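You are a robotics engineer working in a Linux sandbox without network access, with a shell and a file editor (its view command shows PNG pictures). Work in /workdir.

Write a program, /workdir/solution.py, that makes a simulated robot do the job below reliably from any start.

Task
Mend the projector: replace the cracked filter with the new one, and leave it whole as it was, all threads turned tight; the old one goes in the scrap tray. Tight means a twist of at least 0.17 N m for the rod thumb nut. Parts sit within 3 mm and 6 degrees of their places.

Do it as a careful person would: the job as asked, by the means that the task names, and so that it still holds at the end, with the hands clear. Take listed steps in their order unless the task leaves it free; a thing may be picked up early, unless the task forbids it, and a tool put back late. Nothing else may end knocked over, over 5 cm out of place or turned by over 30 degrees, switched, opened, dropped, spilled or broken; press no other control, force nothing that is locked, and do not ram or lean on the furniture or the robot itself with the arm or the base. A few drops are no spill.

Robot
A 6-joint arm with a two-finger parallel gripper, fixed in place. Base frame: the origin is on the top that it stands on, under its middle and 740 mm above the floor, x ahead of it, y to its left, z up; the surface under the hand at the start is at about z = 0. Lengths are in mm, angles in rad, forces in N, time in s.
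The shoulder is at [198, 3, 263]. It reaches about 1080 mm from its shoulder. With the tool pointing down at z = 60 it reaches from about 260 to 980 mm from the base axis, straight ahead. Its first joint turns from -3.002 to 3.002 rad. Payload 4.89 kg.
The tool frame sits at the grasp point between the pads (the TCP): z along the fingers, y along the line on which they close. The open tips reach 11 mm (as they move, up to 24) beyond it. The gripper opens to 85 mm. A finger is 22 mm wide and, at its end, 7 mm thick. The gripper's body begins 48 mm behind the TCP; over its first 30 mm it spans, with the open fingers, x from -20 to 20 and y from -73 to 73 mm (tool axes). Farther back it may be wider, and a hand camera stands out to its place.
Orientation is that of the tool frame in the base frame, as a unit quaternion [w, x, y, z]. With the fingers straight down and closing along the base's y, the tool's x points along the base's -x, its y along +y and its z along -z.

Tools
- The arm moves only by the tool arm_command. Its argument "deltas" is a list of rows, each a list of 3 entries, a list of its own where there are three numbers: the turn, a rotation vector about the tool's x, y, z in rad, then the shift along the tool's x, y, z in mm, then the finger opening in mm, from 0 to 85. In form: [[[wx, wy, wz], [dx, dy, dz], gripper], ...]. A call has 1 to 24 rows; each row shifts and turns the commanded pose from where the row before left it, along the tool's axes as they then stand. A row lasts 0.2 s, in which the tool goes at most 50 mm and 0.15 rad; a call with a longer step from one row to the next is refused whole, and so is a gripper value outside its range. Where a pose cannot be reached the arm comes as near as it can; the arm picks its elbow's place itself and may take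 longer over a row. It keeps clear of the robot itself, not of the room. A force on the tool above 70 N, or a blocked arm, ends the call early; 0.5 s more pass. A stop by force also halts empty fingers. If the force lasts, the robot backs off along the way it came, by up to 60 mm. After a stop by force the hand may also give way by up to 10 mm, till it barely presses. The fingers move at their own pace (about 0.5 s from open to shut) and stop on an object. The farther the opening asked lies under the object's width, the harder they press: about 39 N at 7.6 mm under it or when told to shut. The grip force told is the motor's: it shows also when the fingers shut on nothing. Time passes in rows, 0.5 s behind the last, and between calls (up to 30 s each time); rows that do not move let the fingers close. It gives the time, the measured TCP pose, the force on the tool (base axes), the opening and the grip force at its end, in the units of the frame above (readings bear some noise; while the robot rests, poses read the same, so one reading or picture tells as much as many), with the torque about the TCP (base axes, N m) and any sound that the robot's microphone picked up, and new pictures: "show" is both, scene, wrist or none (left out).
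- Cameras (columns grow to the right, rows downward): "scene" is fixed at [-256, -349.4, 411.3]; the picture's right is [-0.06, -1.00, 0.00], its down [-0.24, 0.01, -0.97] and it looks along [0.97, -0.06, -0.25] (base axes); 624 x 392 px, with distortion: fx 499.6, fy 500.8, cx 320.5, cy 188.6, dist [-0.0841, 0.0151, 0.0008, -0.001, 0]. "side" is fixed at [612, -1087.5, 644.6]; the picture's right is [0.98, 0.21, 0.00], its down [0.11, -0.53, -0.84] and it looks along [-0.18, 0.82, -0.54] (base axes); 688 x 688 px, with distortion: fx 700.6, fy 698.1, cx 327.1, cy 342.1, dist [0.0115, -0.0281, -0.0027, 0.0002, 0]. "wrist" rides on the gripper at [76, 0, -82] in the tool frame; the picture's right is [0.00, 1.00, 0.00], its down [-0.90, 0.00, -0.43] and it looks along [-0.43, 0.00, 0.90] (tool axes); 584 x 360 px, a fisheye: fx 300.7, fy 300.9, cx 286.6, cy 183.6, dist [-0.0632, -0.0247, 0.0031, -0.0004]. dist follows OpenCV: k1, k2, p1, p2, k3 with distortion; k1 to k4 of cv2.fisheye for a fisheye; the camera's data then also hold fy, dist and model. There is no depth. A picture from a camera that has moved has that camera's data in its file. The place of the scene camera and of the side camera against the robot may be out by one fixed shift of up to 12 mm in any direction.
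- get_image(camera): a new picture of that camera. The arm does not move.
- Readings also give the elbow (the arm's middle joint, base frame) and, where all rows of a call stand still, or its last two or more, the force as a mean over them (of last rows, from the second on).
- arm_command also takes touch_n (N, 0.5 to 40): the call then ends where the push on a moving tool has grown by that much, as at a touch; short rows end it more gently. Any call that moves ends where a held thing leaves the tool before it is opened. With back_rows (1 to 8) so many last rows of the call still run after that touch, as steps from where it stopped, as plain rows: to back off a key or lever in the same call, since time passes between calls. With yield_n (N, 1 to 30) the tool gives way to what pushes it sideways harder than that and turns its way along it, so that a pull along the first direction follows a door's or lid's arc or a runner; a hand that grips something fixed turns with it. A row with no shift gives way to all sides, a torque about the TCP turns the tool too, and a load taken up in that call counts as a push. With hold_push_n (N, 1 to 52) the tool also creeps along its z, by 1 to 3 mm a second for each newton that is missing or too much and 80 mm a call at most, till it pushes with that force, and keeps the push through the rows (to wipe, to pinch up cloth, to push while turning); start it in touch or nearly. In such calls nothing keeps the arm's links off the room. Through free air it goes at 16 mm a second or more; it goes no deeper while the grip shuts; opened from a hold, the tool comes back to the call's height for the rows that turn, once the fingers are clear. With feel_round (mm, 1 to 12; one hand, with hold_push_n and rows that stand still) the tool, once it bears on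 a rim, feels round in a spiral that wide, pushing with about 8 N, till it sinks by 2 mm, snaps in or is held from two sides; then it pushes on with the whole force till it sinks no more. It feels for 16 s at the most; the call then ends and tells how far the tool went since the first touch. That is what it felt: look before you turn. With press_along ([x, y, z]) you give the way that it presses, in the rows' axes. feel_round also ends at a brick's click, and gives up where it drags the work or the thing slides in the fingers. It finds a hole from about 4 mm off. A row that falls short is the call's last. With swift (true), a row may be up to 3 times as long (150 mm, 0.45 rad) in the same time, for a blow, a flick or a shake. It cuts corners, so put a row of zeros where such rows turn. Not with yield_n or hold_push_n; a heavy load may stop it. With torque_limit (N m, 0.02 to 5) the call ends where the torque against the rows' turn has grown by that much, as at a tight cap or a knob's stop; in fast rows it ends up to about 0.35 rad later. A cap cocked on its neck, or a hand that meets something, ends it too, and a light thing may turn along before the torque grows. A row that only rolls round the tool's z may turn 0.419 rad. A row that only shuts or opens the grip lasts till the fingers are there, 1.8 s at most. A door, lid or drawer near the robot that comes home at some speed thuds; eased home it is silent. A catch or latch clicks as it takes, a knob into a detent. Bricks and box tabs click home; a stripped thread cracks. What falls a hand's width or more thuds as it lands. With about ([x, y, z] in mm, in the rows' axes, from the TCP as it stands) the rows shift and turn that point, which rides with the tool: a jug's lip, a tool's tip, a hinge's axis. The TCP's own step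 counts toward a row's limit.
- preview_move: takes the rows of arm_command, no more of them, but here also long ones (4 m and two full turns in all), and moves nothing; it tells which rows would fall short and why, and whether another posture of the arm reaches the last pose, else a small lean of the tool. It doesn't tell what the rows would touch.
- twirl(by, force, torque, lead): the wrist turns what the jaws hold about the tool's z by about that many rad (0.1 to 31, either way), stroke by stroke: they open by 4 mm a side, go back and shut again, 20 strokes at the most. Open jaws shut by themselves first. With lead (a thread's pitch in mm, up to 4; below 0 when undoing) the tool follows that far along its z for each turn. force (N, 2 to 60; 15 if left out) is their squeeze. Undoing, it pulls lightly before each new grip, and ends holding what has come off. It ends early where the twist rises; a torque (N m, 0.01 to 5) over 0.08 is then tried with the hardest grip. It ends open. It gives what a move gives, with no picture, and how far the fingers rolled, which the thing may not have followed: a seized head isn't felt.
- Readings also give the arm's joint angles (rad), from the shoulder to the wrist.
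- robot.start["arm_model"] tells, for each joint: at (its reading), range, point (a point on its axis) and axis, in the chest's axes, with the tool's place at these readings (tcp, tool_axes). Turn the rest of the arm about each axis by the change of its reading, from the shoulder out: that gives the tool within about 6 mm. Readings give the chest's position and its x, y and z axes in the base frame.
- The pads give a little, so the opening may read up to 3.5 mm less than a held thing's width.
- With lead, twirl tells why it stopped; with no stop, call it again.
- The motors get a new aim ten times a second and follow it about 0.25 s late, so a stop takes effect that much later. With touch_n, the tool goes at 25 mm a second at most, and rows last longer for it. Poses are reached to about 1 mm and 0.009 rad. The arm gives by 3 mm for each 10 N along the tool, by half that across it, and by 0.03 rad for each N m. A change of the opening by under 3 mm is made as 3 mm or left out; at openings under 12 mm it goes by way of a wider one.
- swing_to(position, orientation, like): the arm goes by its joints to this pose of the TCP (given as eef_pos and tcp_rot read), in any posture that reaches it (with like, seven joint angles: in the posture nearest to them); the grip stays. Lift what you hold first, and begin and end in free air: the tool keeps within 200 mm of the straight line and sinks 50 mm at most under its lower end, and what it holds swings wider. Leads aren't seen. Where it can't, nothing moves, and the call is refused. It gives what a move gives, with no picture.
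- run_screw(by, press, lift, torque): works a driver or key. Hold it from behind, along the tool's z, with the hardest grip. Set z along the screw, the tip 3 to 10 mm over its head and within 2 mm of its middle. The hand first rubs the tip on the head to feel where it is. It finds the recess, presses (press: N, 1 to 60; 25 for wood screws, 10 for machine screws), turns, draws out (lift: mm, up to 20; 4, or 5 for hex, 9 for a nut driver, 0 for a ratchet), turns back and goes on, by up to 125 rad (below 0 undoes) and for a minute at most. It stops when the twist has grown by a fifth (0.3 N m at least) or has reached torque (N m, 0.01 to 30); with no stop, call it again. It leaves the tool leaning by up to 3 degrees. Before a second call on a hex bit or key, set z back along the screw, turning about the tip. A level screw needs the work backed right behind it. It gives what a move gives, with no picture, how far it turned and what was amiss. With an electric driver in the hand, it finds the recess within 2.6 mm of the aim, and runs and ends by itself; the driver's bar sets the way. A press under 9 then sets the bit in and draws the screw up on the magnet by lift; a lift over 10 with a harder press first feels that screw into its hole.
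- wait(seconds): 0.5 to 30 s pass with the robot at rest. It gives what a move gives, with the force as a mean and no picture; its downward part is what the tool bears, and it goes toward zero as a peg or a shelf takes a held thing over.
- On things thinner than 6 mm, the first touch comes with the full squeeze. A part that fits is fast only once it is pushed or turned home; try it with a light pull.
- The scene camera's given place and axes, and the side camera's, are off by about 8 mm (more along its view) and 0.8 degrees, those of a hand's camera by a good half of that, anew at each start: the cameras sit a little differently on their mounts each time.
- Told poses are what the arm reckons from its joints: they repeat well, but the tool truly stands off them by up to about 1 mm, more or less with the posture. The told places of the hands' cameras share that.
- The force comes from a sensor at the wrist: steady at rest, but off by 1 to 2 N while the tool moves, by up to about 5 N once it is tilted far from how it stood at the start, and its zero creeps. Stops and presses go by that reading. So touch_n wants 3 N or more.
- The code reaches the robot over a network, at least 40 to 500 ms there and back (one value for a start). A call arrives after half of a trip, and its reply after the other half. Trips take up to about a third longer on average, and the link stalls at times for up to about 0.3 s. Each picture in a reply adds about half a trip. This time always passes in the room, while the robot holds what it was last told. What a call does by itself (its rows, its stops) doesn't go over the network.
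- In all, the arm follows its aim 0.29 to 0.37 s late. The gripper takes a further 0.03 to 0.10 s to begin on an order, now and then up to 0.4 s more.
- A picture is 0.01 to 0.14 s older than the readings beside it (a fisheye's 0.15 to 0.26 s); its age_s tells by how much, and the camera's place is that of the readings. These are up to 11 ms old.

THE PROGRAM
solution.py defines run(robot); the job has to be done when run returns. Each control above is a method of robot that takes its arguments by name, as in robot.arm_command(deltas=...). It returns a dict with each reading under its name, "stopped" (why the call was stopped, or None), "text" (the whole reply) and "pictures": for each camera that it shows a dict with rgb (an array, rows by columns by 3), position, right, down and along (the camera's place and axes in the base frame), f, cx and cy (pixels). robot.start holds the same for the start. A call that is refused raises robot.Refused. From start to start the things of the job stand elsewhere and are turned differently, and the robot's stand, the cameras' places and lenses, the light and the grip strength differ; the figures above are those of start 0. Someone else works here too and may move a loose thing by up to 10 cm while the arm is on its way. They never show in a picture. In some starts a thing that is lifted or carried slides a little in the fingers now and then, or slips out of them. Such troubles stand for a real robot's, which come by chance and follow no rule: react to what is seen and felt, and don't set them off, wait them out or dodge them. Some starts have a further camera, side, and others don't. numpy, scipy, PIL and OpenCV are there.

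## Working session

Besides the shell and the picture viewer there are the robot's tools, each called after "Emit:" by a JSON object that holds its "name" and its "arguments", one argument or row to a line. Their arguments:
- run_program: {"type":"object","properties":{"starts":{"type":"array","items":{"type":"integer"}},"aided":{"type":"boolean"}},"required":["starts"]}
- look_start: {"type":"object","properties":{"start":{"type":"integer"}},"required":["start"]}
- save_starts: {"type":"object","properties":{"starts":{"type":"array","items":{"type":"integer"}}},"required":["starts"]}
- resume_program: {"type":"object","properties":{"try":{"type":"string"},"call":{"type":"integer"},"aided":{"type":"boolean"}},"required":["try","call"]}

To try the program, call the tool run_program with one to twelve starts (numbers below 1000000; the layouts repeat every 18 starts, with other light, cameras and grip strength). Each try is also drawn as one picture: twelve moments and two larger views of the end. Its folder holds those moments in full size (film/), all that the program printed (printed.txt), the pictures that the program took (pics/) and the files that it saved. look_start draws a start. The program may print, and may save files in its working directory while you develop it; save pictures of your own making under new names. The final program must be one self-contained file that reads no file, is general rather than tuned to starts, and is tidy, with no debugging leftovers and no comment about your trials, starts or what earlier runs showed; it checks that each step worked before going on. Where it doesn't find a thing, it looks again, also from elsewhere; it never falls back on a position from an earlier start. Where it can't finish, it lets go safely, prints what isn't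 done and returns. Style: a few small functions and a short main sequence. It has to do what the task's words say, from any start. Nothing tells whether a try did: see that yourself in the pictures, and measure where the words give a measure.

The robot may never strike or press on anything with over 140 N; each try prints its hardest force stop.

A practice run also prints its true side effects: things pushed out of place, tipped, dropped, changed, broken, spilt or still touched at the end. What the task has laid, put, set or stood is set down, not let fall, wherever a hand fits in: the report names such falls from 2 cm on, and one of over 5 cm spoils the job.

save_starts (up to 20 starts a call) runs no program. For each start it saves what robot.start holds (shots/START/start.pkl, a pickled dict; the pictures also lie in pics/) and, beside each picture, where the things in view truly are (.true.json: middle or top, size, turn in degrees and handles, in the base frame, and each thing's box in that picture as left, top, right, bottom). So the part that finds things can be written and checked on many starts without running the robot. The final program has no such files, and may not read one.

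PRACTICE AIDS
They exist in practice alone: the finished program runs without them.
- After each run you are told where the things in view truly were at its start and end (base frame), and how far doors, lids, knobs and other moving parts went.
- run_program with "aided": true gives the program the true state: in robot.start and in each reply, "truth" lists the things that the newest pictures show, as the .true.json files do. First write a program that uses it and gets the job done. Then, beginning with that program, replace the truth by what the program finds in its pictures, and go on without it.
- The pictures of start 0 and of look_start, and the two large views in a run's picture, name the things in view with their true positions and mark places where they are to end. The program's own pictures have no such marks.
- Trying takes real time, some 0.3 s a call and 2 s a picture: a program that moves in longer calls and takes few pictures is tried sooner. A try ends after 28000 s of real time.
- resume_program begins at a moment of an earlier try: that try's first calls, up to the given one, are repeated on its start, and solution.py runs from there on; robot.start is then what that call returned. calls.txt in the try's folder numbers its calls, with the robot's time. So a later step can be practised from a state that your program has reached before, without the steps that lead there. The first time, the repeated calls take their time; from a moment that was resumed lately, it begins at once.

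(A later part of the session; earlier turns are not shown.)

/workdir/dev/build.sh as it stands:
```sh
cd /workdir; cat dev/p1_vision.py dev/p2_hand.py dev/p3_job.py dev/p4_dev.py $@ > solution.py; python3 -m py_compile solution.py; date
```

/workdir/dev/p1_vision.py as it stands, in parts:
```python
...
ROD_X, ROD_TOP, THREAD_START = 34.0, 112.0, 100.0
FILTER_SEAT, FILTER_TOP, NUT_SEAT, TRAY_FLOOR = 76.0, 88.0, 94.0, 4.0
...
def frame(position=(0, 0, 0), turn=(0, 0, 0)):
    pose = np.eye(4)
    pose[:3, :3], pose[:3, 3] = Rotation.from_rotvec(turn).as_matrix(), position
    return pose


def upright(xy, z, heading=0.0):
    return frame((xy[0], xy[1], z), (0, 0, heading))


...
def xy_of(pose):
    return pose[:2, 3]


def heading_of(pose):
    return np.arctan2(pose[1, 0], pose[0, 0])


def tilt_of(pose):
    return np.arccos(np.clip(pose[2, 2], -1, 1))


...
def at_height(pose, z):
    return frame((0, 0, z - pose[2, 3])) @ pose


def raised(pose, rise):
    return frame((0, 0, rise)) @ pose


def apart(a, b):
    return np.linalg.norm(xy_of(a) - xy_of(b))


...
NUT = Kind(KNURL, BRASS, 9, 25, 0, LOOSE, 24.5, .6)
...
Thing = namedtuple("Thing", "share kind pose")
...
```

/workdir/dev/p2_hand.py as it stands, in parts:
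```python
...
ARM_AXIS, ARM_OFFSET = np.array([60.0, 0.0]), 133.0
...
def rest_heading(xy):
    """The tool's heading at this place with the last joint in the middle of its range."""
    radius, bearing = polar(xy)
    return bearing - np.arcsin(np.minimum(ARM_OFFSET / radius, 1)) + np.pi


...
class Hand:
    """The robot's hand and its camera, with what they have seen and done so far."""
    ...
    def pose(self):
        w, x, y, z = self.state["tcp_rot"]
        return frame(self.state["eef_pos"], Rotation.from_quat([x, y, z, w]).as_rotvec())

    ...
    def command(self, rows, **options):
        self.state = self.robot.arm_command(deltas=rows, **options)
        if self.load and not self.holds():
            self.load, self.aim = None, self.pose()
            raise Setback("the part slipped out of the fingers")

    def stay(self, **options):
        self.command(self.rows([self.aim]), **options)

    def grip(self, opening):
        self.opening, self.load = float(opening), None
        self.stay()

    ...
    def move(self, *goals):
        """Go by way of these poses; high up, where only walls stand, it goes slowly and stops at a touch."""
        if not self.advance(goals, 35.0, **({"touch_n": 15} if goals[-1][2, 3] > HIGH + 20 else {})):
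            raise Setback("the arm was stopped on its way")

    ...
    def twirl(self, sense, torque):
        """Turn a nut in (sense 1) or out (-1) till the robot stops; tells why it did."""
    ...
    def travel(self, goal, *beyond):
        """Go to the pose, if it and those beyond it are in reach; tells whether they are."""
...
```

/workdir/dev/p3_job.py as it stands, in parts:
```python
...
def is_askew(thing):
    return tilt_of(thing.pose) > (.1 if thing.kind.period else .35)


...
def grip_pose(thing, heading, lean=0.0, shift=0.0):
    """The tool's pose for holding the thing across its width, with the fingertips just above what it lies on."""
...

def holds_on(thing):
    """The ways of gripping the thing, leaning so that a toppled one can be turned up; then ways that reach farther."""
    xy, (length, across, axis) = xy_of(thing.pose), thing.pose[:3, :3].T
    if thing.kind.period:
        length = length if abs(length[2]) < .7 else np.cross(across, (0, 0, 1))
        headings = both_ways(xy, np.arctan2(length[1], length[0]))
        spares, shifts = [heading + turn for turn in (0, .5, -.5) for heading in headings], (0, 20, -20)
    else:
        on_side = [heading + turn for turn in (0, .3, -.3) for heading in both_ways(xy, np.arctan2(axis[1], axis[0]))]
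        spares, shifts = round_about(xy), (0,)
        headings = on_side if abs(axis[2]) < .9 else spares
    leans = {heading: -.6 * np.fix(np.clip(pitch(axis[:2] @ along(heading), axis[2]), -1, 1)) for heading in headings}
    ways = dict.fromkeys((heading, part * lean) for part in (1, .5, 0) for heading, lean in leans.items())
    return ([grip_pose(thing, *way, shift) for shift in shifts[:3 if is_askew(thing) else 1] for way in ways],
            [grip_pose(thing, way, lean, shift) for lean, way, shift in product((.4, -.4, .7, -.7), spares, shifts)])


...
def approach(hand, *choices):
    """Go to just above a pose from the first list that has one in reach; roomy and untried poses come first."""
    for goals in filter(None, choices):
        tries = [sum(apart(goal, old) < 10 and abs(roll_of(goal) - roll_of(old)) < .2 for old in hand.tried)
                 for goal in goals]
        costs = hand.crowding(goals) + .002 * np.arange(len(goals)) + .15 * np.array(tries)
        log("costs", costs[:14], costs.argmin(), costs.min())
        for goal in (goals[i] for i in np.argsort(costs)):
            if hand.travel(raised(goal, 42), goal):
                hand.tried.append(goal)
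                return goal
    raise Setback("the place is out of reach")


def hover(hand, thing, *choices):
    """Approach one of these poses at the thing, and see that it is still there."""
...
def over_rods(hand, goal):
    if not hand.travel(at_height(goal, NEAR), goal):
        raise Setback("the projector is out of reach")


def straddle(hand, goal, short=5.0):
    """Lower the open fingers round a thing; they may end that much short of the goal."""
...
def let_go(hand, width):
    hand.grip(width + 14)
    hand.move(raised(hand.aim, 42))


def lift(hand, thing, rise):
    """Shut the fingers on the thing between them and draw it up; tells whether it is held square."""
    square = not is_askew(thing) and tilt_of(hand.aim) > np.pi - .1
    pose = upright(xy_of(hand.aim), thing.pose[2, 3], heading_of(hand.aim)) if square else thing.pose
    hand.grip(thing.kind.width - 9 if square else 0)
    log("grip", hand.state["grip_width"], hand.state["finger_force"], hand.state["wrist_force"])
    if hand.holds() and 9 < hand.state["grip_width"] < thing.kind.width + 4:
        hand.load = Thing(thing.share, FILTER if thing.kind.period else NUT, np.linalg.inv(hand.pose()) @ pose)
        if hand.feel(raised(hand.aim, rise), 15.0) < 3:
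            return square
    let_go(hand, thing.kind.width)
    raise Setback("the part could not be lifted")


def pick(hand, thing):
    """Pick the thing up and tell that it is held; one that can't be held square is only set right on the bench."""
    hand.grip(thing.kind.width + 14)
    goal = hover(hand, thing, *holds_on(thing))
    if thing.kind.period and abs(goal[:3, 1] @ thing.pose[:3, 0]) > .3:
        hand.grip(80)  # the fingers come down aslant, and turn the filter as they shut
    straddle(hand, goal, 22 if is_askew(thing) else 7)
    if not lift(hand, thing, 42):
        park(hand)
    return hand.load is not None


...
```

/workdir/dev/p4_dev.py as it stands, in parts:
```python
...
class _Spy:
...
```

```bash
cd /workdir; grep -v "travel\|costs\|PREVIEW" runs/018_start28/log.txt | sed 's/array//g' | cut -c1-230 | head -70
```

```text
#0 0s == find_projector []
#28 665s cal 0 [-1.11 -0.92 -6.07] [-2.75  0.79 -5.91] [ 158.24 -384.79] 90.05 0
#28 665s == scrap_filter []
#37 679s seen scrap tray TRAY [  57.24 -495.37    0.  ] [ 0. 41.] 0.75 lead [  56.45 -496.15]
#37 679s TRUTH [['new filte', [189.0, -658.0, 9.0], 12.0, 0], ['rod thumb', [110.0, -595.0, 8.0], 129.0, 0], ['rod thumb', [161.0, -561.0, 8.0], 168.0, 0], ['cracked f', [27.0, -410.0, 9.0], -119.0, 0]]
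#46 695s on rods FITTED_FILTER 3 [[1.0, ([  0.24,  -0.12, -19.44])]]
#57 716s seen cracked filter FILTER [ 189.02 -657.76    0.21] [ 0.54 12.49] 0.99 lead [ 189.39 -657.9 ]
#84 736s seen cracked filter FILTER [  26.87 -410.22    0.08] [ 0.2  61.25] 0.99 lead [  32.13 -416.08]
#84 736s TRUTH [['new filte', [189.0, -658.0, 9.0], 12.0, 0], ['rod thumb', [110.0, -595.0, 8.0], 129.0, 0], ['rod thumb', [161.0, -561.0, 8.0], 168.0, 0], ['cracked f', [27.0, -410.0, 9.0], -119.0, 0]]
#112 747s hover 0.97 [-0.01 -0.76 -0.69] [  36.5  -397.72   26.95] [89.9  22.92]
#116 752s straddle 42.55 [-0.1  -0.18 42.55]
#117 753s SETBACK the fingers met something
#117 753s == scrap_filter []
#131 771s seen scrap tray TRAY [  57.2  -495.62    0.  ] [ 0.   40.96] 0.89 lead [  59.51 -495.88]
#131 771s TRUTH [['new filte', [189.0, -658.0, 9.0], 12.0, 0], ['rod thumb', [110.0, -595.0, 8.0], 129.0, 0], ['rod thumb', [161.0, -561.0, 8.0], 168.0, 0], ['cracked f', [27.0, -410.0, 9.0], -119.0, 0]]
#140 786s on rods FITTED_FILTER 3 [[1.0, ([  0.25,  -0.07, -19.34])]]
#151 807s seen cracked filter FILTER [ 189.08 -657.71   -0.07] [ 0.55 12.43] 0.99 lead [ 189.38 -657.98]
#178 827s seen cracked filter FILTER [  26.84 -410.19    0.04] [ 0.37 61.29] 0.99 lead [  32.03 -415.98]
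#178 827s TRUTH [['new filte', [189.0, -658.0, 9.0], 12.0, 0], ['rod thumb', [110.0, -595.0, 8.0], 129.0, 0], ['rod thumb', [161.0, -561.0, 8.0], 168.0, 0], ['cracked f', [27.0, -410.0, 9.0], -119.0, 0]]
#242 845s SETBACK something is in the way
#242 845s == scrap_filter []
#256 863s seen scrap tray TRAY [  57.01 -495.59    0.  ] [ 0.   40.94] 0.75 lead [  59.96 -495.36]
#256 863s TRUTH [['new filte', [189.0, -658.0, 9.0], 12.0, 0], ['rod thumb', [110.0, -595.0, 8.0], 129.0, 0], ['rod thumb', [161.0, -561.0, 8.0], 168.0, 0], ['cracked f', [27.0, -410.0, 9.0], -119.0, 0]]
#265 878s on rods FITTED_FILTER 3 [[1.0, ([  0.12,  -0.04, -19.44])]]
#276 899s seen cracked filter FILTER [ 189.05 -657.8     0.15] [ 0.46 12.61] 0.99 lead [ 189.17 -657.89]
#303 919s seen cracked filter FILTER [  26.87 -410.22    0.05] [ 0.31 61.23] 0.99 lead [  31.7  -414.71]
#303 919s TRUTH [['new filte', [189.0, -658.0, 9.0], 12.0, 0], ['rod thumb', [110.0, -595.0, 8.0], 129.0, 0], ['rod thumb', [161.0, -561.0, 8.0], 168.0, 0], ['cracked f', [27.0, -410.0, 9.0], -119.0, 0]]
#380 941s hover 0.99 [ 0.09 -0.35 -0.75] [  26.88 -421.49   26.19] [89.88 40.11]
#387 950s straddle 12.01 [-0.88 -0.71 12.01]
#388 952s SETBACK the fingers met something
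#388 952s == scrap_filter []
#403 971s seen scrap tray TRAY [  57.46 -495.66    0.  ] [ 0.   40.94] 0.75 lead [  59.94 -496.84]
#403 971s TRUTH [['new filte', [189.0, -658.0, 9.0], 12.0, 0], ['rod thumb', [110.0, -595.0, 8.0], 129.0, 0], ['rod thumb', [161.0, -561.0, 8.0], 168.0, 0], ['cracked f', [27.0, -410.0, 9.0], -119.0, 0]]
#412 986s on rods FITTED_FILTER 3 [[1.0, ([  0.31,  -0.05, -19.64])]]
#423 1008s seen cracked filter FILTER [ 189.09 -657.91   -0.25] [ 0.31 12.48] 0.99 lead [ 189.39 -657.73]
#450 1027s seen cracked filter FILTER [  26.8  -410.4    -0.02] [ 0.21 61.26] 0.99 lead [  31.73 -414.34]
#450 1027s TRUTH [['new filte', [189.0, -658.0, 9.0], 12.0, 0], ['rod thumb', [110.0, -595.0, 8.0], 129.0, 0], ['rod thumb', [161.0, -561.0, 8.0], 168.0, 0], ['cracked f', [27.0, -410.0, 9.0], -119.0, 0]]
#515 1047s hover 0.95 [ 0.15 -0.04 -1.07] [  17.18 -439.22   26.2 ] [89.91 40.11]
#519 1054s straddle 0.9 [ 0.42 -0.28  0.9 ]
#520 1055s STOP stopped in row 1: the force on the tool passed its limit at 70 N (the readings are from after the stop); the commanded pose is now the measured one [17.2, -439.8, 30.1]
#520 1055s grip 2.7 36.6 [-0.5, -0.6, 0.1]
#522 1058s SETBACK the part could not be lifted
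#522 1058s == scrap_filter []
#552 1070s seen scrap tray TRAY [  63.52 -459.37    0.  ] [ 0.   90.24] 0.82 lead [  59.87 -496.16]
#552 1070s TRUTH [['new filte', [189.0, -658.0, 9.0], 12.0, 0], ['rod thumb', [110.0, -595.0, 8.0], 129.0, 0], ['rod thumb', [161.0, -561.0, 8.0], 168.0, 0], ['cracked f', [10.0, -365.0, 9.0], -146.0, 0]]
#561 1085s on rods FITTED_FILTER 3 [[1.0, ([  0.23,  -0.16, -19.38])]]
#572 1106s seen cracked filter FILTER [ 188.99 -657.72   -0.01] [ 0.55 12.53] 0.99 lead [ 189.16 -657.82]
#617 1129s seen cracked filter FILTER [  10.52 -365.2    -0.2 ] [ 0.37 33.63] 0.96 lead [  10.16 -365.78]
#617 1129s TRUTH [['new filte', [189.0, -658.0, 9.0], 12.0, 0], ['rod thumb', [110.0, -595.0, 8.0], 129.0, 0], ['rod thumb', [161.0, -561.0, 8.0], 168.0, 0], ['cracked f', [10.0, -365.0, 9.0], -146.0, 0]]
#639 1139s hover 0.96 [ 0.78  0.39 -0.78] [  -1.18 -375.88   26.5 ] [-175.02   22.92]
#645 1148s straddle 0.5 [-0.32 -0.42  0.5 ]
#646 1150s grip 44.1 40.9 [-2.5, -0.1, 3.9]
#652 1165s set down -0.32 [84.8, -695.7, 28.6] 23.23
#654 1168s == scrap_filter []
#663 1181s seen scrap tray TRAY [  63.33 -461.57    0.  ] [ 0.   91.75] 0.75 lead [  66.31 -459.58]
#663 1181s TRUTH [['new filte', [189.0, -658.0, 9.0], 12.0, 0], ['rod thumb', [110.0, -595.0, 8.0], 129.0, 0], ['rod thumb', [161.0, -561.0, 8.0], 168.0, 0], ['cracked f', [67.0, -688.0, 9.0], -23.0, 0]]
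#672 1197s on rods FITTED_FILTER 3 [[0.99, ([  0.16,  -0.14, -19.32])]]
#681 1213s seen cracked filter FILTER [ 189.28 -657.74   -0.26] [ 0.59 12.62] 0.99 lead [  68.71 -687.98]
#681 1213s seen cracked filter FILTER [  67.35 -688.24   -0.15] [  0.57 156.89] 0.99 lead [  68.71 -687.98]
#681 1213s TRUTH [['new filte', [189.0, -658.0, 9.0], 12.0, 0], ['rod thumb', [110.0, -595.0, 8.0], 129.0, 0], ['rod thumb', [161.0, -561.0, 8.0], 168.0, 0], ['cracked f', [67.0, -688.0, 9.0], -23.0, 0]]
#685 1220s hover 0.97 [ 0.46 -0.01 -0.31] [  67.33 -688.31   24.15] [156.89   0.  ]
#687 1224s straddle 0.25 [ 0.47 -0.29  0.25]
#688 1225s grip 44.1 34.3 [-0.2, 0.5, 1.0]
#692 1233s hover 0.6 [-0.16 -2.03 -0.63] [  63.29 -461.84   28.65] [91.75  0.16]
#694 1238s set down -0.25 [63.2, -461.8, 28.4] 0.16
#696 1240s == scrap_filter []
#705 1253s seen scrap tray TRAY [  63.3 -461.7    0. ] [ 0.   91.77] 0.84 lead [  72.34 -484.64]
#705 1253s TRUTH [['new filte', [189.0, -658.0, 9.0], 12.0, 0], ['rod thumb', [110.0, -595.0, 8.0], 129.0, 0], ['rod thumb', [161.0, -561.0, 8.0], 168.0, 0], ['cracked f', [63.0, -462.0, 13.0], -88.0, 0]]
#714 1269s on rods FITTED_FILTER 3 [[1.0, ([  0.28,  -0.04, -19.01])]]
#725 1290s seen cracked filter FILTER [ 189.01 -657.79   -0.04] [ 0.55 12.54] 0.99 lead [ 189.66 -657.6 ]
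```

View /workdir/runs/018_start28/film.png

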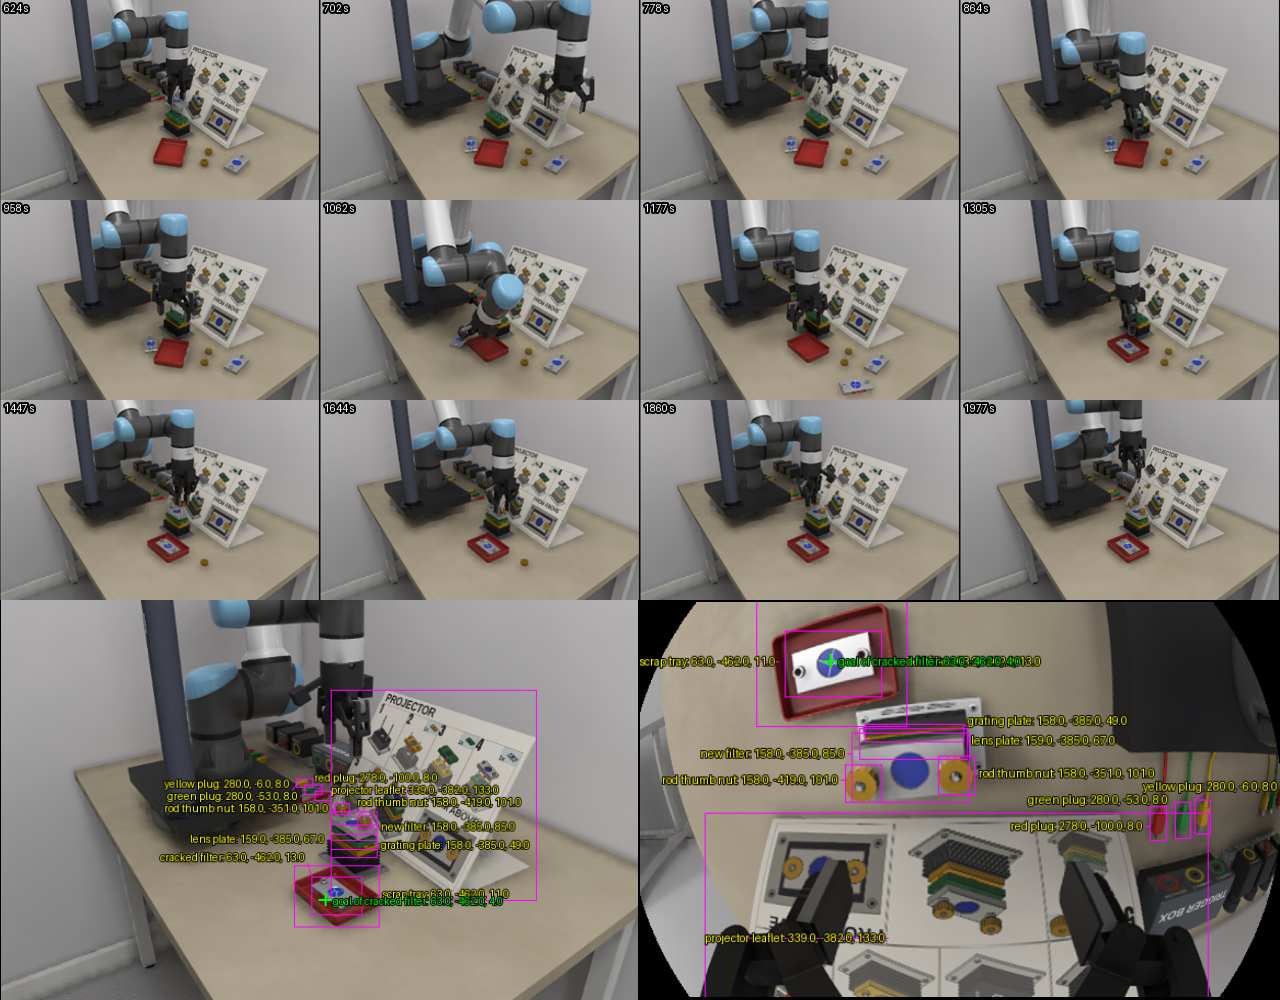

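```bash
cd /workdir; for n in 111 112 113 114 115 116 238 239 240 241 242 384 385 386 387; do grep "^$n " runs/018_start28/trace.txt | cut -c1-420; done; grep -v "travel\|costs\|PREVIEW\|TRUTH" runs/018_start28/log.txt | sed 's/array//g' | cut -c1-200 | sed -n '56,110p'
```

```text
111 arm_command {'deltas': (13, 58.0)} {'stopped': None, 'clock': 745.9, 'eef_pos': [36.5, -397.8, 69.6], 'tcp_rot': [-0.14, 0.691, 0.696, 0.139], 'wrist_force': [-1.0, -0.1, -0.4], 'moment': [0.03, -0.17, -0.07], 'grip_width': 58.5, 'finger_force': 0.1}
112 arm_command {'deltas': (1, 58.0), 'show': 'wrist'} {'stopped': None, 'clock': 747.0, 'eef_pos': [36.5, -397.9, 69.6], 'tcp_rot': [-0.14, 0.691, 0.696, 0.139], 'wrist_force': [-0.7, -0.1, -0.3], 'mean force': [-0.75, -0.2, -0.51], 'moment': [0.01, -0.13, -0.05], 'grip_width': 58.5, 'finger_force': 0.0}
113 arm_command {'deltas': (1, 80.0)} {'stopped': None, 'clock': 748.4, 'eef_pos': [36.5, -397.9, 69.6], 'tcp_rot': [-0.14, 0.691, 0.696, 0.139], 'wrist_force': [-0.8, -0.2, -0.7], 'mean force': [-0.74, -0.19, -0.52], 'moment': [0.05, -0.15, -0.06], 'grip_width': 80.4, 'finger_force': 0.0}
114 arm_command {'deltas': (1, 80.0)} {'stopped': None, 'clock': 749.4, 'eef_pos': [36.5, -397.9, 69.5], 'tcp_rot': [-0.139, 0.694, 0.693, 0.14], 'wrist_force': [-1.3, -0.1, -0.8], 'moment': [0.05, -0.21, -0.1], 'grip_width': 80.4, 'finger_force': 0.1}
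115 arm_command {'deltas': (11, 80.0), 'touch_n': 7.0} {'stopped': None, 'clock': 750.5, 'eef_pos': [36.4, -397.9, 69.5], 'tcp_rot': [-0.139, 0.694, 0.693, 0.14], 'wrist_force': [-0.8, -0.1, -0.7], 'moment': [0.03, -0.15, -0.07], 'grip_width': 80.4, 'finger_force': 0.2, 'out of reach, approached as far as the arm can': "row 1 (row 1: the arm would meet the robot's body; short by 4.0 mm and 0.0 rad)"}
116 arm_command {'deltas': (11, 80.0), 'touch_n': 7.0} {'stopped': None, 'clock': 751.5, 'eef_pos': [36.4, -397.9, 69.5], 'tcp_rot': [-0.139, 0.694, 0.693, 0.14], 'wrist_force': [-0.9, -0.2, -1.1], 'moment': [0.07, -0.16, -0.08], 'grip_width': 80.4, 'finger_force': 0.0, 'out of reach, approached as far as the arm can': "row 1 (row 1: the arm would meet the robot's body; short by 4.0 mm and 0.0 rad)"}
238 preview_move would fall short: row 5, 6, 7, 8, 9, 10, 11, 12, 13, 14, 15, 16, 17, 19, 20, 21, 22, 23 (row 5: the arm would meet the robot's body; short by 3.0 mm and 0.105 rad; no clear posture reaches the last po
239 preview_move would fall short: row 3, 4, 5, 6, 7, 8, 9, 10, 11, 12, 13, 14 (row 3: the arm would meet the robot's body; short by 4.0 mm and 0.017 rad; no clear posture reaches the last pose from here; it does with
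240 preview_move every row is in reach
241 arm_command {'deltas': (13, 58.0)} {'stopped': None, 'clock': 843.6, 'eef_pos': [27.7, -415.8, 74.2], 'tcp_rot': [-0.14, 0.681, 0.706, 0.131], 'wrist_force': [-0.8, 0.2, -1.1], 'moment': [0.02, -0.14, -0.05], 'grip_width': 58.5, 'finger_force': 0.1}
242 arm_command {'deltas': (2, 58.0), 'touch_n': 7.0} {'stopped': None, 'clock': 844.8, 'eef_pos': [27.8, -415.8, 74.3], 'tcp_rot': [-0.14, 0.681, 0.707, 0.131], 'wrist_force': [-1.1, -0.3, -1.5], 'moment': [0.1, -0.17, -0.06], 'grip_width': 58.5, 'finger_force': 0.1}
384 arm_command {'deltas': (1, 80.0)} {'stopped': None, 'clock': 945.2, 'eef_pos': [27.7, -421.5, 67.6], 'tcp_rot': [-0.244, 0.663, 0.665, 0.242], 'wrist_force': [-0.4, 0.7, -1.7], 'moment': [0.08, -0.09, -0.02], 'grip_width': 80.4, 'finger_force': 0.1}
385 arm_command {'deltas': (1, 80.0)} {'stopped': None, 'clock': 946.2, 'eef_pos': [26.1, -421.4, 68.5], 'tcp_rot': [-0.24, 0.665, 0.664, 0.243], 'wrist_force': [-0.5, 0.1, -1.8], 'moment': [0.15, -0.1, -0.05], 'grip_width': 80.4, 'finger_force': 0.0}
386 arm_command {'deltas': (11, 80.0), 'touch_n': 7.0} {'stopped': "stopped in row 10: the force on the tool changed by as much as was asked; the commanded pose now lies on the row's line, as far along as the tool got", 'clock': 949.0, 'eef_pos': [26.0, -421.9, 38.2], 'tcp_rot': [-0.238, 0.665, 0.664, 0.245], 'wrist_force': [-1.1, -0.8, 0.2], 'moment': [0.15, -0.22, -0.09], 'grip_width': 80.4, 'finger_force': 0.4, 's
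387 arm_command {'deltas': (4, 80.0), 'touch_n': 7.0} {'stopped': "stopped in row 3: the force on the tool changed by as much as was asked; the commanded pose now lies on the row's line, as far along as the tool got", 'clock': 950.3, 'eef_pos': [26.0, -422.2, 38.2], 'tcp_rot': [-0.24, 0.664, 0.664, 0.246], 'wrist_force': [-1.8, 0.3, 1.0], 'moment': [0.15, -0.23, -0.06], 'grip_width': 80.4, 'finger_force': 0.2, 'stopp
#714 1269s on rods FITTED_FILTER 3 [[1.0, ([  0.28,  -0.04, -19.01])]]
#725 1290s seen cracked filter FILTER [ 189.01 -657.79   -0.04] [ 0.55 12.54] 0.99 lead [ 189.66 -657.6 ]
#734 1306s seen cracked filter FILTER [  63.33 -461.61    4.17] [ 0.28 91.65] 0.99 lead [  64.04 -463.05]
#734 1306s == fit_filter []
#743 1322s on rods FITTED_FILTER 3 [[1.0, ([  0.25,  -0.07, -18.99])]]
#754 1343s seen new filter FILTER [ 188.83 -657.79   -0.07] [ 0.63 12.39] 0.99 lead [ 189.46 -657.6 ]
#759 1355s hover 0.97 [ 0.12 -0.23 -0.44] [ 188.89 -657.86   24.23] [12.39  0.  ]
#764 1363s straddle 0.47 [0.41 0.06 0.47]
#765 1364s grip 44.1 34.4 [0.1, 0.5, 0.5]
#769 1373s in hand [ 0.04  0.34 30.61] -0.07 0.77 was [-0.01  0.02 24.87]
#772 1379s slide on 0.39 [ 0.09 -0.09] [0.4, -0.2, 1.0]
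#774 1382s == fit_filter []
#783 1394s on rods FITTED_FILTER 3 [[1.0, ([-0.12, -0.3 ,  0.24])]]
#783 1394s == fit_nut [-34.0]
#792 1410s on rods NUT 3 [[0.27, ([-1.71,  5.35, 13.16])]]
#801 1426s seen nut NUT [ 160.73 -560.53   -0.02] [0.41 0.02] 1.0 lead [ 110.63 -595.51]
#805 1434s hover 1.0 [ 0.57 -0.33 -0.77] [ 160.71 -560.48   26.32] [155.44   0.  ]
#807 1438s straddle 0.28 [-0.01 -0.12  0.28]
#808 1439s grip 24.3 33.8 [-0.5, 0.2, 0.6]
#812 1447s in hand [ 0.14  0.21 26.44] 0.27 1.0 was [-0.01  0.02 26.62]
#817 1454s slide on -0.34 [ 0.02 -0.22] [-0.2, -0.6, 1.7]
#819 1456s == fit_nut [-34.0]
#828 1469s on rods NUT 3 [[0.93, ([-0.12, -0.  ,  6.06])]]
#833 1478s straddle 0.49 [ 0.13 -0.21  0.49]
#834 1544s twirl None 18.33 [158.2, -418.2, 124.4]
#835 1608s twirl None 15.71 [158.0, -418.0, 121.8]
#836 1644s twirl the twist at the wrist rose to the torque asked for 4.03 [158.3, -418.8, 120.6]
#847 1659s on rods NUT 3 [[1.0, ([ 0.  , -0.06, -0.2 ])]]
#847 1659s == fit_nut [34.0]
#856 1674s on rods NUT 3 [[0.22, ([ 1.03,  3.45, 10.67])]]
#865 1690s seen nut NUT [ 109.87 -595.35    0.17] [ 1.38 -0.3 ] 1.0 lead [ 110.94 -595.08]
#869 1696s hover 1.0 [ 0.62  0.   -0.78] [ 110.01 -595.22   26.52] [150.68   0.  ]
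#874 1703s straddle 0.18 [0.69 0.12 0.18]
#875 1705s grip 24.9 41.2 [-0.3, 0.3, 1.2]
#876 1707s STOP stopped in row 8: the held thing left the tool; the commanded pose is now the measured one [110.6, -594.8, 52.8]
#876 1707s SETBACK the part slipped out of the fingers
#876 1707s == fit_nut [34.0]
#886 1723s on rods NUT 3 [[0.23, ([ 0.95,  3.25, 10.85])]]
#895 1739s seen nut NUT [ 108.26 -597.61   -0.05] [ 0.65 -0.07] 0.99 lead [ 108.83 -597.02]
#899 1746s hover 0.83 [-0.08  0.7   0.98] [ 108.23 -597.53   26.3 ] [81.8  0. ]
#901 1750s straddle 0.4 [ 0.17 -0.17  0.4 ]
#902 1752s grip 24.9 41.0 [-0.5, 0.3, 1.7]
#906 1761s in hand [-0.44  0.66 29.05] -0.01 1.0 was [ 0.03 -0.26 26.74]
#912 1768s slide on -0.65 [ 0.38 -0.5 ] [0.1, -0.6, 1.5]
#914 1771s == fit_nut [34.0]
#923 1784s on rods NUT 3 [[0.91, ([-0.06,  0.03,  5.95])]]
#928 1792s straddle 0.51 [-0.31 -0.11  0.51]
#929 1860s twirl None 18.33 [158.1, -350.5, 122.7]
#930 1924s twirl None 15.71 [158.2, -350.9, 119.1]
#931 1960s twirl the twist at the wrist rose to the torque asked for 4.01 [157.9, -350.7, 117.5]
#942 1975s on rods NUT 3 [[1.0, ([0.  , 0.02, 0.07])]]
#942 1975s == withdraw []
```

```bash
cd /workdir; python3 - <<'P'
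p='dev/p3_job.py'; s=open(p).read()
s=s.replace('''def holds_on(thing):
    """The ways of gripping the thing, leaning so that a toppled one can be turned up; then ways that reach farther."""
''','''def holds_on(thing, awkward):
    """The ways of gripping the thing, leaning so that a toppled one can be turned up; then ways that reach farther."""
''')
s=s.replace("for shift in shifts[:3 if is_askew(thing) else 1] for way in ways]","for shift in shifts[:3 if awkward else 1] for way in ways]")
s=s.replace("hover(hand, thing, *holds_on(thing))","hover(hand, thing, *holds_on(thing, is_askew(thing) or len(hand.tried) > 1))")
s=s.replace('''            if hand.travel(raised(goal, 42), goal):
                hand.tried.append(goal)
                return goal
''','''            hand.tried.append(goal)
            if hand.travel(raised(goal, 42), goal):
                return goal
''')
s=s.replace("square = not is_askew(thing) and tilt_of(hand.aim) > np.pi - .1","square = not is_askew(thing) and tilt_of(hand.aim) > np.pi - .1 and apart(hand.aim, thing.pose) < 8")
open(p,'w').write(s)
p='dev/p2_hand.py'; s=open(p).read()
s=s.replace("np.arcsin(np.minimum(ARM_OFFSET / radius, 1))","np.arcsin(ARM_OFFSET / np.maximum(radius, ARM_OFFSET))")
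open(p,'w').write(s)
P
tail -4 runs/018_start28/calls.txt | cut -c1-200
cat > dev/e8.py <<'P'


def run(robot):
    hand = Hand(robot)
    hand.opening = 85.0
    hand.room.heights[:] = 0
    for xy in ((158.2, -418.8), (158.2, -350.8)):
        def yaw():
            hand.stay(show="both")
            return [t["yaw"] for t in hand.state["truth"] if "nut" in t["name"] and abs(t["centre"][1] - xy[1]) < 5]
        goal = grip_pose(Thing(1, NUT, upright(xy, NUT_SEAT)), rest_heading(np.array(xy)))
        hand.grip(38)
        hand.move(at_height(goal, 160))
        straddle(hand, goal)
        hand.grip(0)
        print("gripped", hand.state["moment"], yaw())
        sense = 1 if xy[1] < -400 else -1
        for i in range(14):
            hand.command([[[0, 0, .01 * sense], [0, 0, 0], 0.0], [[0, 0, 0], [0, 0, 0], 0.0]])
            print(sense, i, hand.state["moment"], round(np.degrees(heading_of(hand.pose())), 2), yaw(), hand.state["stopped"])
            if abs(hand.state["moment"][2]) > .33:
                break
        hand.aim = hand.pose()
        let_go(hand, 24.5)
P
sh dev/build.sh dev/e8.py
```

```text
1108 1974.1 s arm_command
1109 1975.1 s arm_command
1110 1975.6 s preview_move
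1111 1977.2 s arm_command
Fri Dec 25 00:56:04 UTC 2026
```

Emit:
{"name": "resume_program", "arguments": {
  "try": "018_start28",
  "call": 1090,
  "aided": true
}}

```text
start 28: the program ran to its end; ended at 1721 s after 75 calls; force stops 1, the hardest at 70 N; side effects: scrap tray was pushed out of place; picture: runs/019_start28/film.png
truly, at the start (base frame, mm): grating plate middle [158.0, -385.0, 49.0], turned -90.0 degrees; lens plate middle [158.0, -385.0, 67.0], turned -90.0 degrees; new filter middle [189.0, -658.0, 9.0], turned 12.0 degrees; rod thumb nut middle [158.0, -351.0, 101.0], turned -90.0 degrees; rod thumb nut middle [158.0, -419.0, 101.0], turned -90.0 degrees; cracked filter middle [158.0, -385.0, 85.0], turned -90.0 degrees; scrap tray top [57.0, -490.0, 4.0], turned 42.0 degrees; projector leaflet middle [339.0, -382.0, 133.0], turned -95.0 degrees; scrap tray middle [57.0, -490.0, 11.0], turned 42.0 degrees
truly, at the end (base frame, mm): grating plate middle [158.0, -385.0, 49.0], turned -90.0 degrees; lens plate middle [158.0, -385.0, 67.0], turned -90.0 degrees; new filter middle [68.0, -413.0, 25.0], turned -63.0 degrees; rod thumb nut middle [110.0, -595.0, 8.0], turned 129.0 degrees; rod thumb nut middle [160.0, -562.0, 8.0], turned 168.0 degrees; cracked filter middle [57.0, -462.0, 13.0], turned -80.0 degrees; scrap tray top [61.0, -458.0, 4.0], turned 96.0 degrees; projector leaflet middle [339.0, -382.0, 133.0], turned -95.0 degrees; scrap tray middle [61.0, -458.0, 11.0], turned 96.0 degrees; red plug middle [278.0, -100.0, 8.0], turned -90.0 degrees; green plug middle [280.0, -53.0, 8.0], turned -90.0 degrees; yellow plug middle [280.0, -6.0, 8.0], turned -90.0 degrees
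gripped [0.03, -0.05, 0.06] []
1 0 [-0.03, 0.1, 0.1] 84.73 [] None
1 1 [-0.09, 0.01, 0.13] 84.41 [] None
1 2 [-0.1, -0.03, 0.14] 83.84 [] None
1 3 [-0.11, -0.03, 0.13] 83.35 [] None
1 4 [-0.03, -0.09, 0.13] 82.46 [] None
1 5 [0.01, -0.03, 0.14] 82.13 [] None
1 6 [-0.01, -0.07, 0.12] 81.24 [] None
1 7 [0.0, -0.07, 0.13] 80.92 [] None
1 8 [0.02, -0.11, 0.13] 80.34 [] None
1 9 [0.02, -0.08, 0.11] 79.77 [] None
1 10 [0.05, -0.07, 0.11] 79.2 [] None
1 11 [-0.07, -0.11, 0.12] 78.72 [] None
1 12 [0.0, -0.08, 0.03] 77.91 [] None
1 13 [0.02, -0.11, 0.11] 77.66 [] None
gripped [-0.1, -0.2, -0.03] []
-1 0 [-0.05, -0.04, -0.16] 84.57 [] None
-1 1 [-0.07, -0.1, -0.17] 85.06 [] None
-1 2 [-0.1, -0.15, -0.17] 85.38 [] None
-1 3 [-0.07, -0.14, -0.17] 86.11 [] None
-1 4 [-0.09, -0.11, -0.17] 86.6 [] None
-1 5 [-0.06, -0.1, -0.15] 87.25 [] None
-1 6 [-0.1, -0.08, -0.16] 88.06 [] None
-1 7 [-0.02, -0.08, -0.17] 88.54 [] None
-1 8 [-0.06, -0.06, -0.16] 88.87 [] None
-1 9 [-0.05, -0.03, -0.16] 89.51 [] None
-1 10 [-0.09, -0.04, -0.15] 90.4 [] None
-1 11 [-0.03, -0.07, -0.14] 90.81 [] None
-1 12 [-0.07, -0.1, -0.15] 91.13 [] None
-1 13 [-0.06, -0.05, -0.12] 91.78 [] None
```

```bash
cd /workdir; cat > dev/e8.py <<'P'


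_until8, _P = until_done, {}


def until_done(hand, step, *a):
    r = _until8(hand, step, *a)
    if step is find_projector:
        _P["p"] = r.pose
    if step is withdraw:
        probe(hand, _P["p"])
    return r


def probe(hand, projector):
    for x, sense in ((-ROD_X, 1), (ROD_X, -1)):
        seat = projector @ frame((x, 0, NUT_SEAT))
        def yaw():
            hand.stay(show="both")
            return [t["yaw"] for t in hand.state["truth"] if "nut" in t["name"] and np.linalg.norm(t["centre"][:2] - xy_of(seat)) < 5]
        goal = grip_pose(Thing(1, NUT, seat), rest_heading(xy_of(seat)))
        hand.grip(38)
        over_rods(hand, goal)
        print("before", hand.state["moment"], yaw())
        straddle(hand, goal)
        print("open", hand.state["moment"], yaw())
        hand.grip(0)
        print("gripped", hand.state["moment"], yaw())
        for i in range(16):
            hand.command([[[0, 0, .01 * sense], [0, 0, 0], 0.0], [[0, 0, 0], [0, 0, 0], 0.0]])
            print(sense, i, hand.state["moment"], round(np.degrees(heading_of(hand.pose())), 2), yaw(), hand.state["stopped"])
            if abs(hand.state["moment"][2]) > .4:
                break
        hand.aim = hand.pose()
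        let_go(hand, 24.5)
        print("after", yaw())
P
sh dev/build.sh dev/e8.py
```

```text
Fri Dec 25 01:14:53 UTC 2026
```

Emit:
{"name": "run_program", "arguments": {
  "starts": [22,31],
  "aided": true
}}

```text
start 22: the program ran to its end; ended at 1706 s after 452 calls; force stops 0; side effects: none; picture: runs/020_start22/film.png
truly, at the start (base frame, mm): grating plate middle [455.0, -161.0, 49.0], turned -45.0 degrees; lens plate middle [455.0, -161.0, 67.0], turned -45.0 degrees; new filter middle [490.0, -319.0, 9.0], turned -81.0 degrees; rod thumb nut middle [431.0, -136.0, 101.0], turned -45.0 degrees; rod thumb nut middle [479.0, -185.0, 101.0], turned -45.0 degrees; cracked filter middle [455.0, -161.0, 85.0], turned -45.0 degrees; scrap tray top [607.0, -235.0, 4.0], turned -45.0 degrees; scrap tray middle [607.0, -235.0, 11.0], turned -45.0 degrees
truly, at the end (base frame, mm): grating plate middle [455.0, -161.0, 49.0], turned -45.0 degrees; lens plate middle [455.0, -161.0, 67.0], turned -45.0 degrees; new filter middle [455.0, -161.0, 85.0], turned -45.0 degrees; rod thumb nut middle [479.0, -185.0, 101.0], turned 34.0 degrees; rod thumb nut middle [431.0, -136.0, 101.0], turned -135.0 degrees; cracked filter middle [607.0, -235.0, 13.0], turned -45.0 degrees; scrap tray top [607.0, -235.0, 4.0], turned -45.0 degrees; scrap tray middle [607.0, -235.0, 11.0], turned -45.0 degrees; projector leaflet middle [701.0, -33.0, 133.0], turned -35.0 degrees; red plug middle [338.0, 126.0, 8.0], turned -45.0 degrees; green plug middle [306.0, 160.0, 8.0], turned -45.0 degrees; yellow plug middle [273.0, 193.0, 8.0], turned -45.0 degrees
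before [-0.15, -0.05, 0.0] [39.0]
open [-0.09, 0.05, 0.02] [39.0]
gripped [0.06, -0.06, 0.0] [39.0]
1 0 [-0.11, 0.15, 0.21] 139.4 [39.0] None
1 1 [-0.04, 0.07, 0.24] 138.67 [38.0] None
1 2 [-0.21, 0.14, 0.26] 138.16 [38.0] None
1 3 [0.03, 0.01, 0.21] 137.55 [38.0] None
1 4 [0.1, -0.18, 0.14] 136.93 [38.0] None
1 5 [0.02, -0.07, 0.2] 136.42 [37.0] None
1 6 [-0.24, 0.2, 0.23] 135.95 [37.0] None
1 7 [-0.19, 0.23, 0.3] 135.23 [37.0] None
1 8 [-0.18, 0.12, 0.26] 134.82 [37.0] None
1 9 [-0.09, 0.05, 0.37] 134.1 [36.0] None
1 10 [-0.22, 0.03, 0.24] 133.59 [36.0] None
1 11 [0.02, -0.14, 0.22] 132.97 [36.0] None
1 12 [0.11, -0.06, 0.12] 132.61 [35.0] None
1 13 [-0.17, 0.17, 0.3] 131.84 [35.0] None
1 14 [0.08, -0.12, 0.13] 131.33 [35.0] None
1 15 [-0.02, -0.08, 0.29] 130.82 [34.0] None
after [34.0]
before [-0.13, 0.06, 0.01] [-139.0]
open [-0.06, 0.04, 0.01] [-139.0]
gripped [-0.25, 0.18, 0.09] [-139.0]
-1 0 [0.06, -0.15, 0.05] 140.59 [-139.0] None
-1 1 [-0.16, 0.12, -0.11] 141.1 [-139.0] None
-1 2 [-0.24, 0.07, 0.03] 141.72 [-138.0] None
-1 3 [-0.27, 0.15, 0.04] 142.3 [-138.0] None
-1 4 [-0.11, 0.1, -0.12] 142.91 [-138.0] None
-1 5 [-0.17, 0.17, -0.11] 143.38 [-138.0] None
-1 6 [-0.28, 0.03, 0.03] 144.0 [-138.0] None
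-1 7 [-0.13, -0.04, -0.04] 144.47 [-138.0] None
-1 8 [-0.27, 0.15, 0.02] 144.98 [-138.0] None
-1 9 [-0.13, 0.1, -0.21] 145.56 [-137.0] None
-1 10 [-0.3, 0.1, 0.01] 146.17 [-137.0] None
-1 11 [-0.23, 0.01, -0.01] 146.65 [-137.0] None
-1 12 [-0.25, 0.15, -0.06] 147.23 [-136.0] None
-1 13 [-0.24, 0.02, -0.01] 147.95 [-136.0] None
-1 14 [-0.06, -0.06, -0.1] 148.42 [-136.0] None
-1 15 [-0.26, 0.24, -0.08] 148.9 [-135.0] None
after [-135.0]
The projector is mended.

start 31: the program ran to its end; ended at 1842 s after 507 calls; force stops 0; side effects: none; picture: runs/020_start31/film.png
truly, at the start (base frame, mm): grating plate middle [634.0, 9.0, 49.0], turned 0.0 degrees; lens plate middle [634.0, 9.0, 67.0], turned 0.0 degrees; new filter middle [730.0, -104.0, 9.0], turned -37.0 degrees; rod thumb nut middle [600.0, 9.0, 102.0], turned 0.0 degrees; rod thumb nut middle [668.0, 9.0, 102.0], turned 0.0 degrees; cracked filter middle [634.0, 9.0, 85.0], turned 0.0 degrees; scrap tray top [793.0, 64.0, 4.0], turned 0.0 degrees; red plug middle [348.0, 128.0, 8.0], turned 0.0 degrees; green plug middle [301.0, 130.0, 8.0], turned 0.0 degrees; projector leaflet middle [764.0, 277.0, 133.0], turned 2.0 degrees; scrap tray middle [793.0, 64.0, 11.0], turned 0.0 degrees; yellow plug middle [254.0, 130.0, 8.0], turned 0.0 degrees
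truly, at the end (base frame, mm): grating plate middle [634.0, 9.0, 49.0], turned 0.0 degrees; lens plate middle [634.0, 9.0, 67.0], turned 0.0 degrees; new filter middle [634.0, 9.0, 85.0], turned 0.0 degrees; rod thumb nut middle [668.0, 9.0, 101.0], turned -3.0 degrees; rod thumb nut middle [600.0, 9.0, 101.0], turned 37.0 degrees; cracked filter middle [794.0, 64.0, 13.0], turned 0.0 degrees; scrap tray top [794.0, 64.0, 4.0], turned 0.0 degrees; scrap tray middle [794.0, 64.0, 11.0], turned 0.0 degrees; projector leaflet middle [764.0, 277.0, 133.0], turned 2.0 degrees; red plug middle [348.0, 128.0, 8.0], turned 0.0 degrees; green plug middle [301.0, 130.0, 8.0], turned 0.0 degrees; yellow plug middle [254.0, 130.0, 8.0], turned 0.0 degrees
take off nut: the nut does not come off
take off nut: the nut does not come off
before [0.14, 0.04, 0.02] [0.0]
open [0.22, 0.02, 0.05] [0.0]
gripped [0.22, 0.12, 0.0] [0.0]
1 0 [0.41, 0.03, 0.07] 167.83 [0.0] None
1 1 [0.43, -0.01, 0.08] 167.26 [0.0] None
1 2 [0.42, -0.06, 0.12] 166.9 [0.0] None
1 3 [0.44, 0.01, 0.1] 166.33 [0.0] None
1 4 [0.4, 0.03, 0.15] 165.86 [-1.0] None
1 5 [0.01, 0.05, 0.22] 165.29 [-1.0] None
1 6 [0.35, -0.07, 0.23] 164.37 [-1.0] None
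1 7 [-0.03, 0.08, 0.2] 163.9 [-1.0] None
1 8 [0.14, 0.12, 0.22] 163.56 [-1.0] None
1 9 [0.45, -0.04, 0.14] 162.98 [-2.0] None
1 10 [0.42, -0.04, 0.19] 162.17 [-2.0] None
1 11 [0.38, -0.09, 0.17] 161.7 [-2.0] None
1 12 [0.38, -0.06, 0.19] 161.36 [-2.0] None
1 13 [0.04, 0.1, 0.29] 160.55 [-3.0] None
1 14 [0.0, 0.06, 0.2] 159.96 [-3.0] None
1 15 [0.25, 0.07, 0.09] 159.38 [-3.0] None
after [-3.0]
before [0.06, 0.04, 0.04] [33.0]
open [0.18, -0.03, 0.04] [33.0]
gripped [0.09, -0.11, 0.12] [33.0]
-1 0 [0.24, -0.01, -0.16] 167.03 [34.0] None
-1 1 [0.26, -0.14, -0.1] 167.37 [34.0] None
-1 2 [-0.02, -0.08, -0.05] 168.07 [34.0] None
-1 3 [0.32, -0.14, -0.09] 168.64 [34.0] None
-1 4 [0.35, -0.08, -0.07] 169.09 [35.0] None
-1 5 [0.11, -0.02, -0.15] 169.56 [35.0] None
-1 6 [0.01, 0.01, -0.01] 170.36 [35.0] None
-1 7 [-0.04, 0.01, -0.05] 170.94 [35.0] None
-1 8 [-0.08, -0.04, 0.03] 171.51 [36.0] None
-1 9 [-0.05, -0.01, -0.07] 171.98 [36.0] None
-1 10 [-0.01, -0.11, 0.01] 172.66 [36.0] None
-1 11 [-0.01, -0.08, -0.01] 173.12 [36.0] None
-1 12 [-0.03, -0.09, -0.01] 173.69 [37.0] None
-1 13 [-0.06, -0.07, -0.03] 174.27 [37.0] None
-1 14 [-0.01, -0.11, 0.0] 174.84 [37.0] None
-1 15 [0.11, -0.09, -0.13] 175.53 [37.0] None
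after [37.0]
The projector is mended.
```

```bash
cd /workdir; cat > dev/e9.py <<'P'


def run(robot):
    hand = Hand(_Spy(robot))
    projector = until_done(hand, find_projector).pose
    def twist(n=6):
        m = []
        for _ in range(n):
            hand.stay()
            m.append(hand.state["moment"][2])
        return round(float(np.mean(m)), 3), round(float(np.std(m)), 3)
    for x in (-ROD_X, ROD_X):
        seat = projector @ frame((x, 0, NUT_SEAT))
        def yaw():
            hand.stay(show="wrist")
            return [(t["yaw"], t["centre"][2]) for t in hand.state["truth"] if "nut" in t["name"] and np.linalg.norm(t["centre"][:2] - xy_of(seat)) < 5]
        goal = grip_pose(Thing(1, NUT, seat), rest_heading(xy_of(seat)))
        hand.grip(38)
        over_rods(hand, goal)
        straddle(hand, goal)
        print("open", twist(), yaw())
        def sweep(sense, steps, size):
            hand.grip(0)
            for i in range(steps):
                hand.command([[[0, 0, size * sense], [0, 0, 0], 0.0]])
                first = hand.state["moment"][2]
                extra = {k: v for k, v in hand.state.items() if "sound" in k or "heard" in k}
                hand.aim = hand.aim @ frame(turn=(0, 0, size * sense))
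                print(sense, i, first, twist(4), round(np.degrees(heading_of(hand.pose())), 1), yaw(), hand.state["stopped"], extra)
            hand.grip(38)
            hand.move(goal)
            print("released", twist(), yaw())
        if x < 0:
            sweep(-1, 14, .06)
            for torque in (.2, .3, .3, .4, .4, .5, .5):
                r = hand.robot.twirl(by=-1.5, lead=-1, force=30, torque=1.0)
                hand.state = r; hand.aim = hand.pose(); hand.opening = 38.0
                a = yaw()
                r = hand.robot.twirl(by=8, lead=1, force=30, torque=torque)
                hand.state = r; hand.aim = hand.pose()
                print("twirl", torque, a, "->", yaw(), r["stopped"], r["fingers rolled"], {k: v for k, v in r.items() if "sound" in k or "heard" in k})
        else:
            sweep(1, 30, .06)
        let_go(hand, 24.5)
P
sh dev/build.sh dev/e9.py
```

```text
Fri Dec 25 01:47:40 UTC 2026
```

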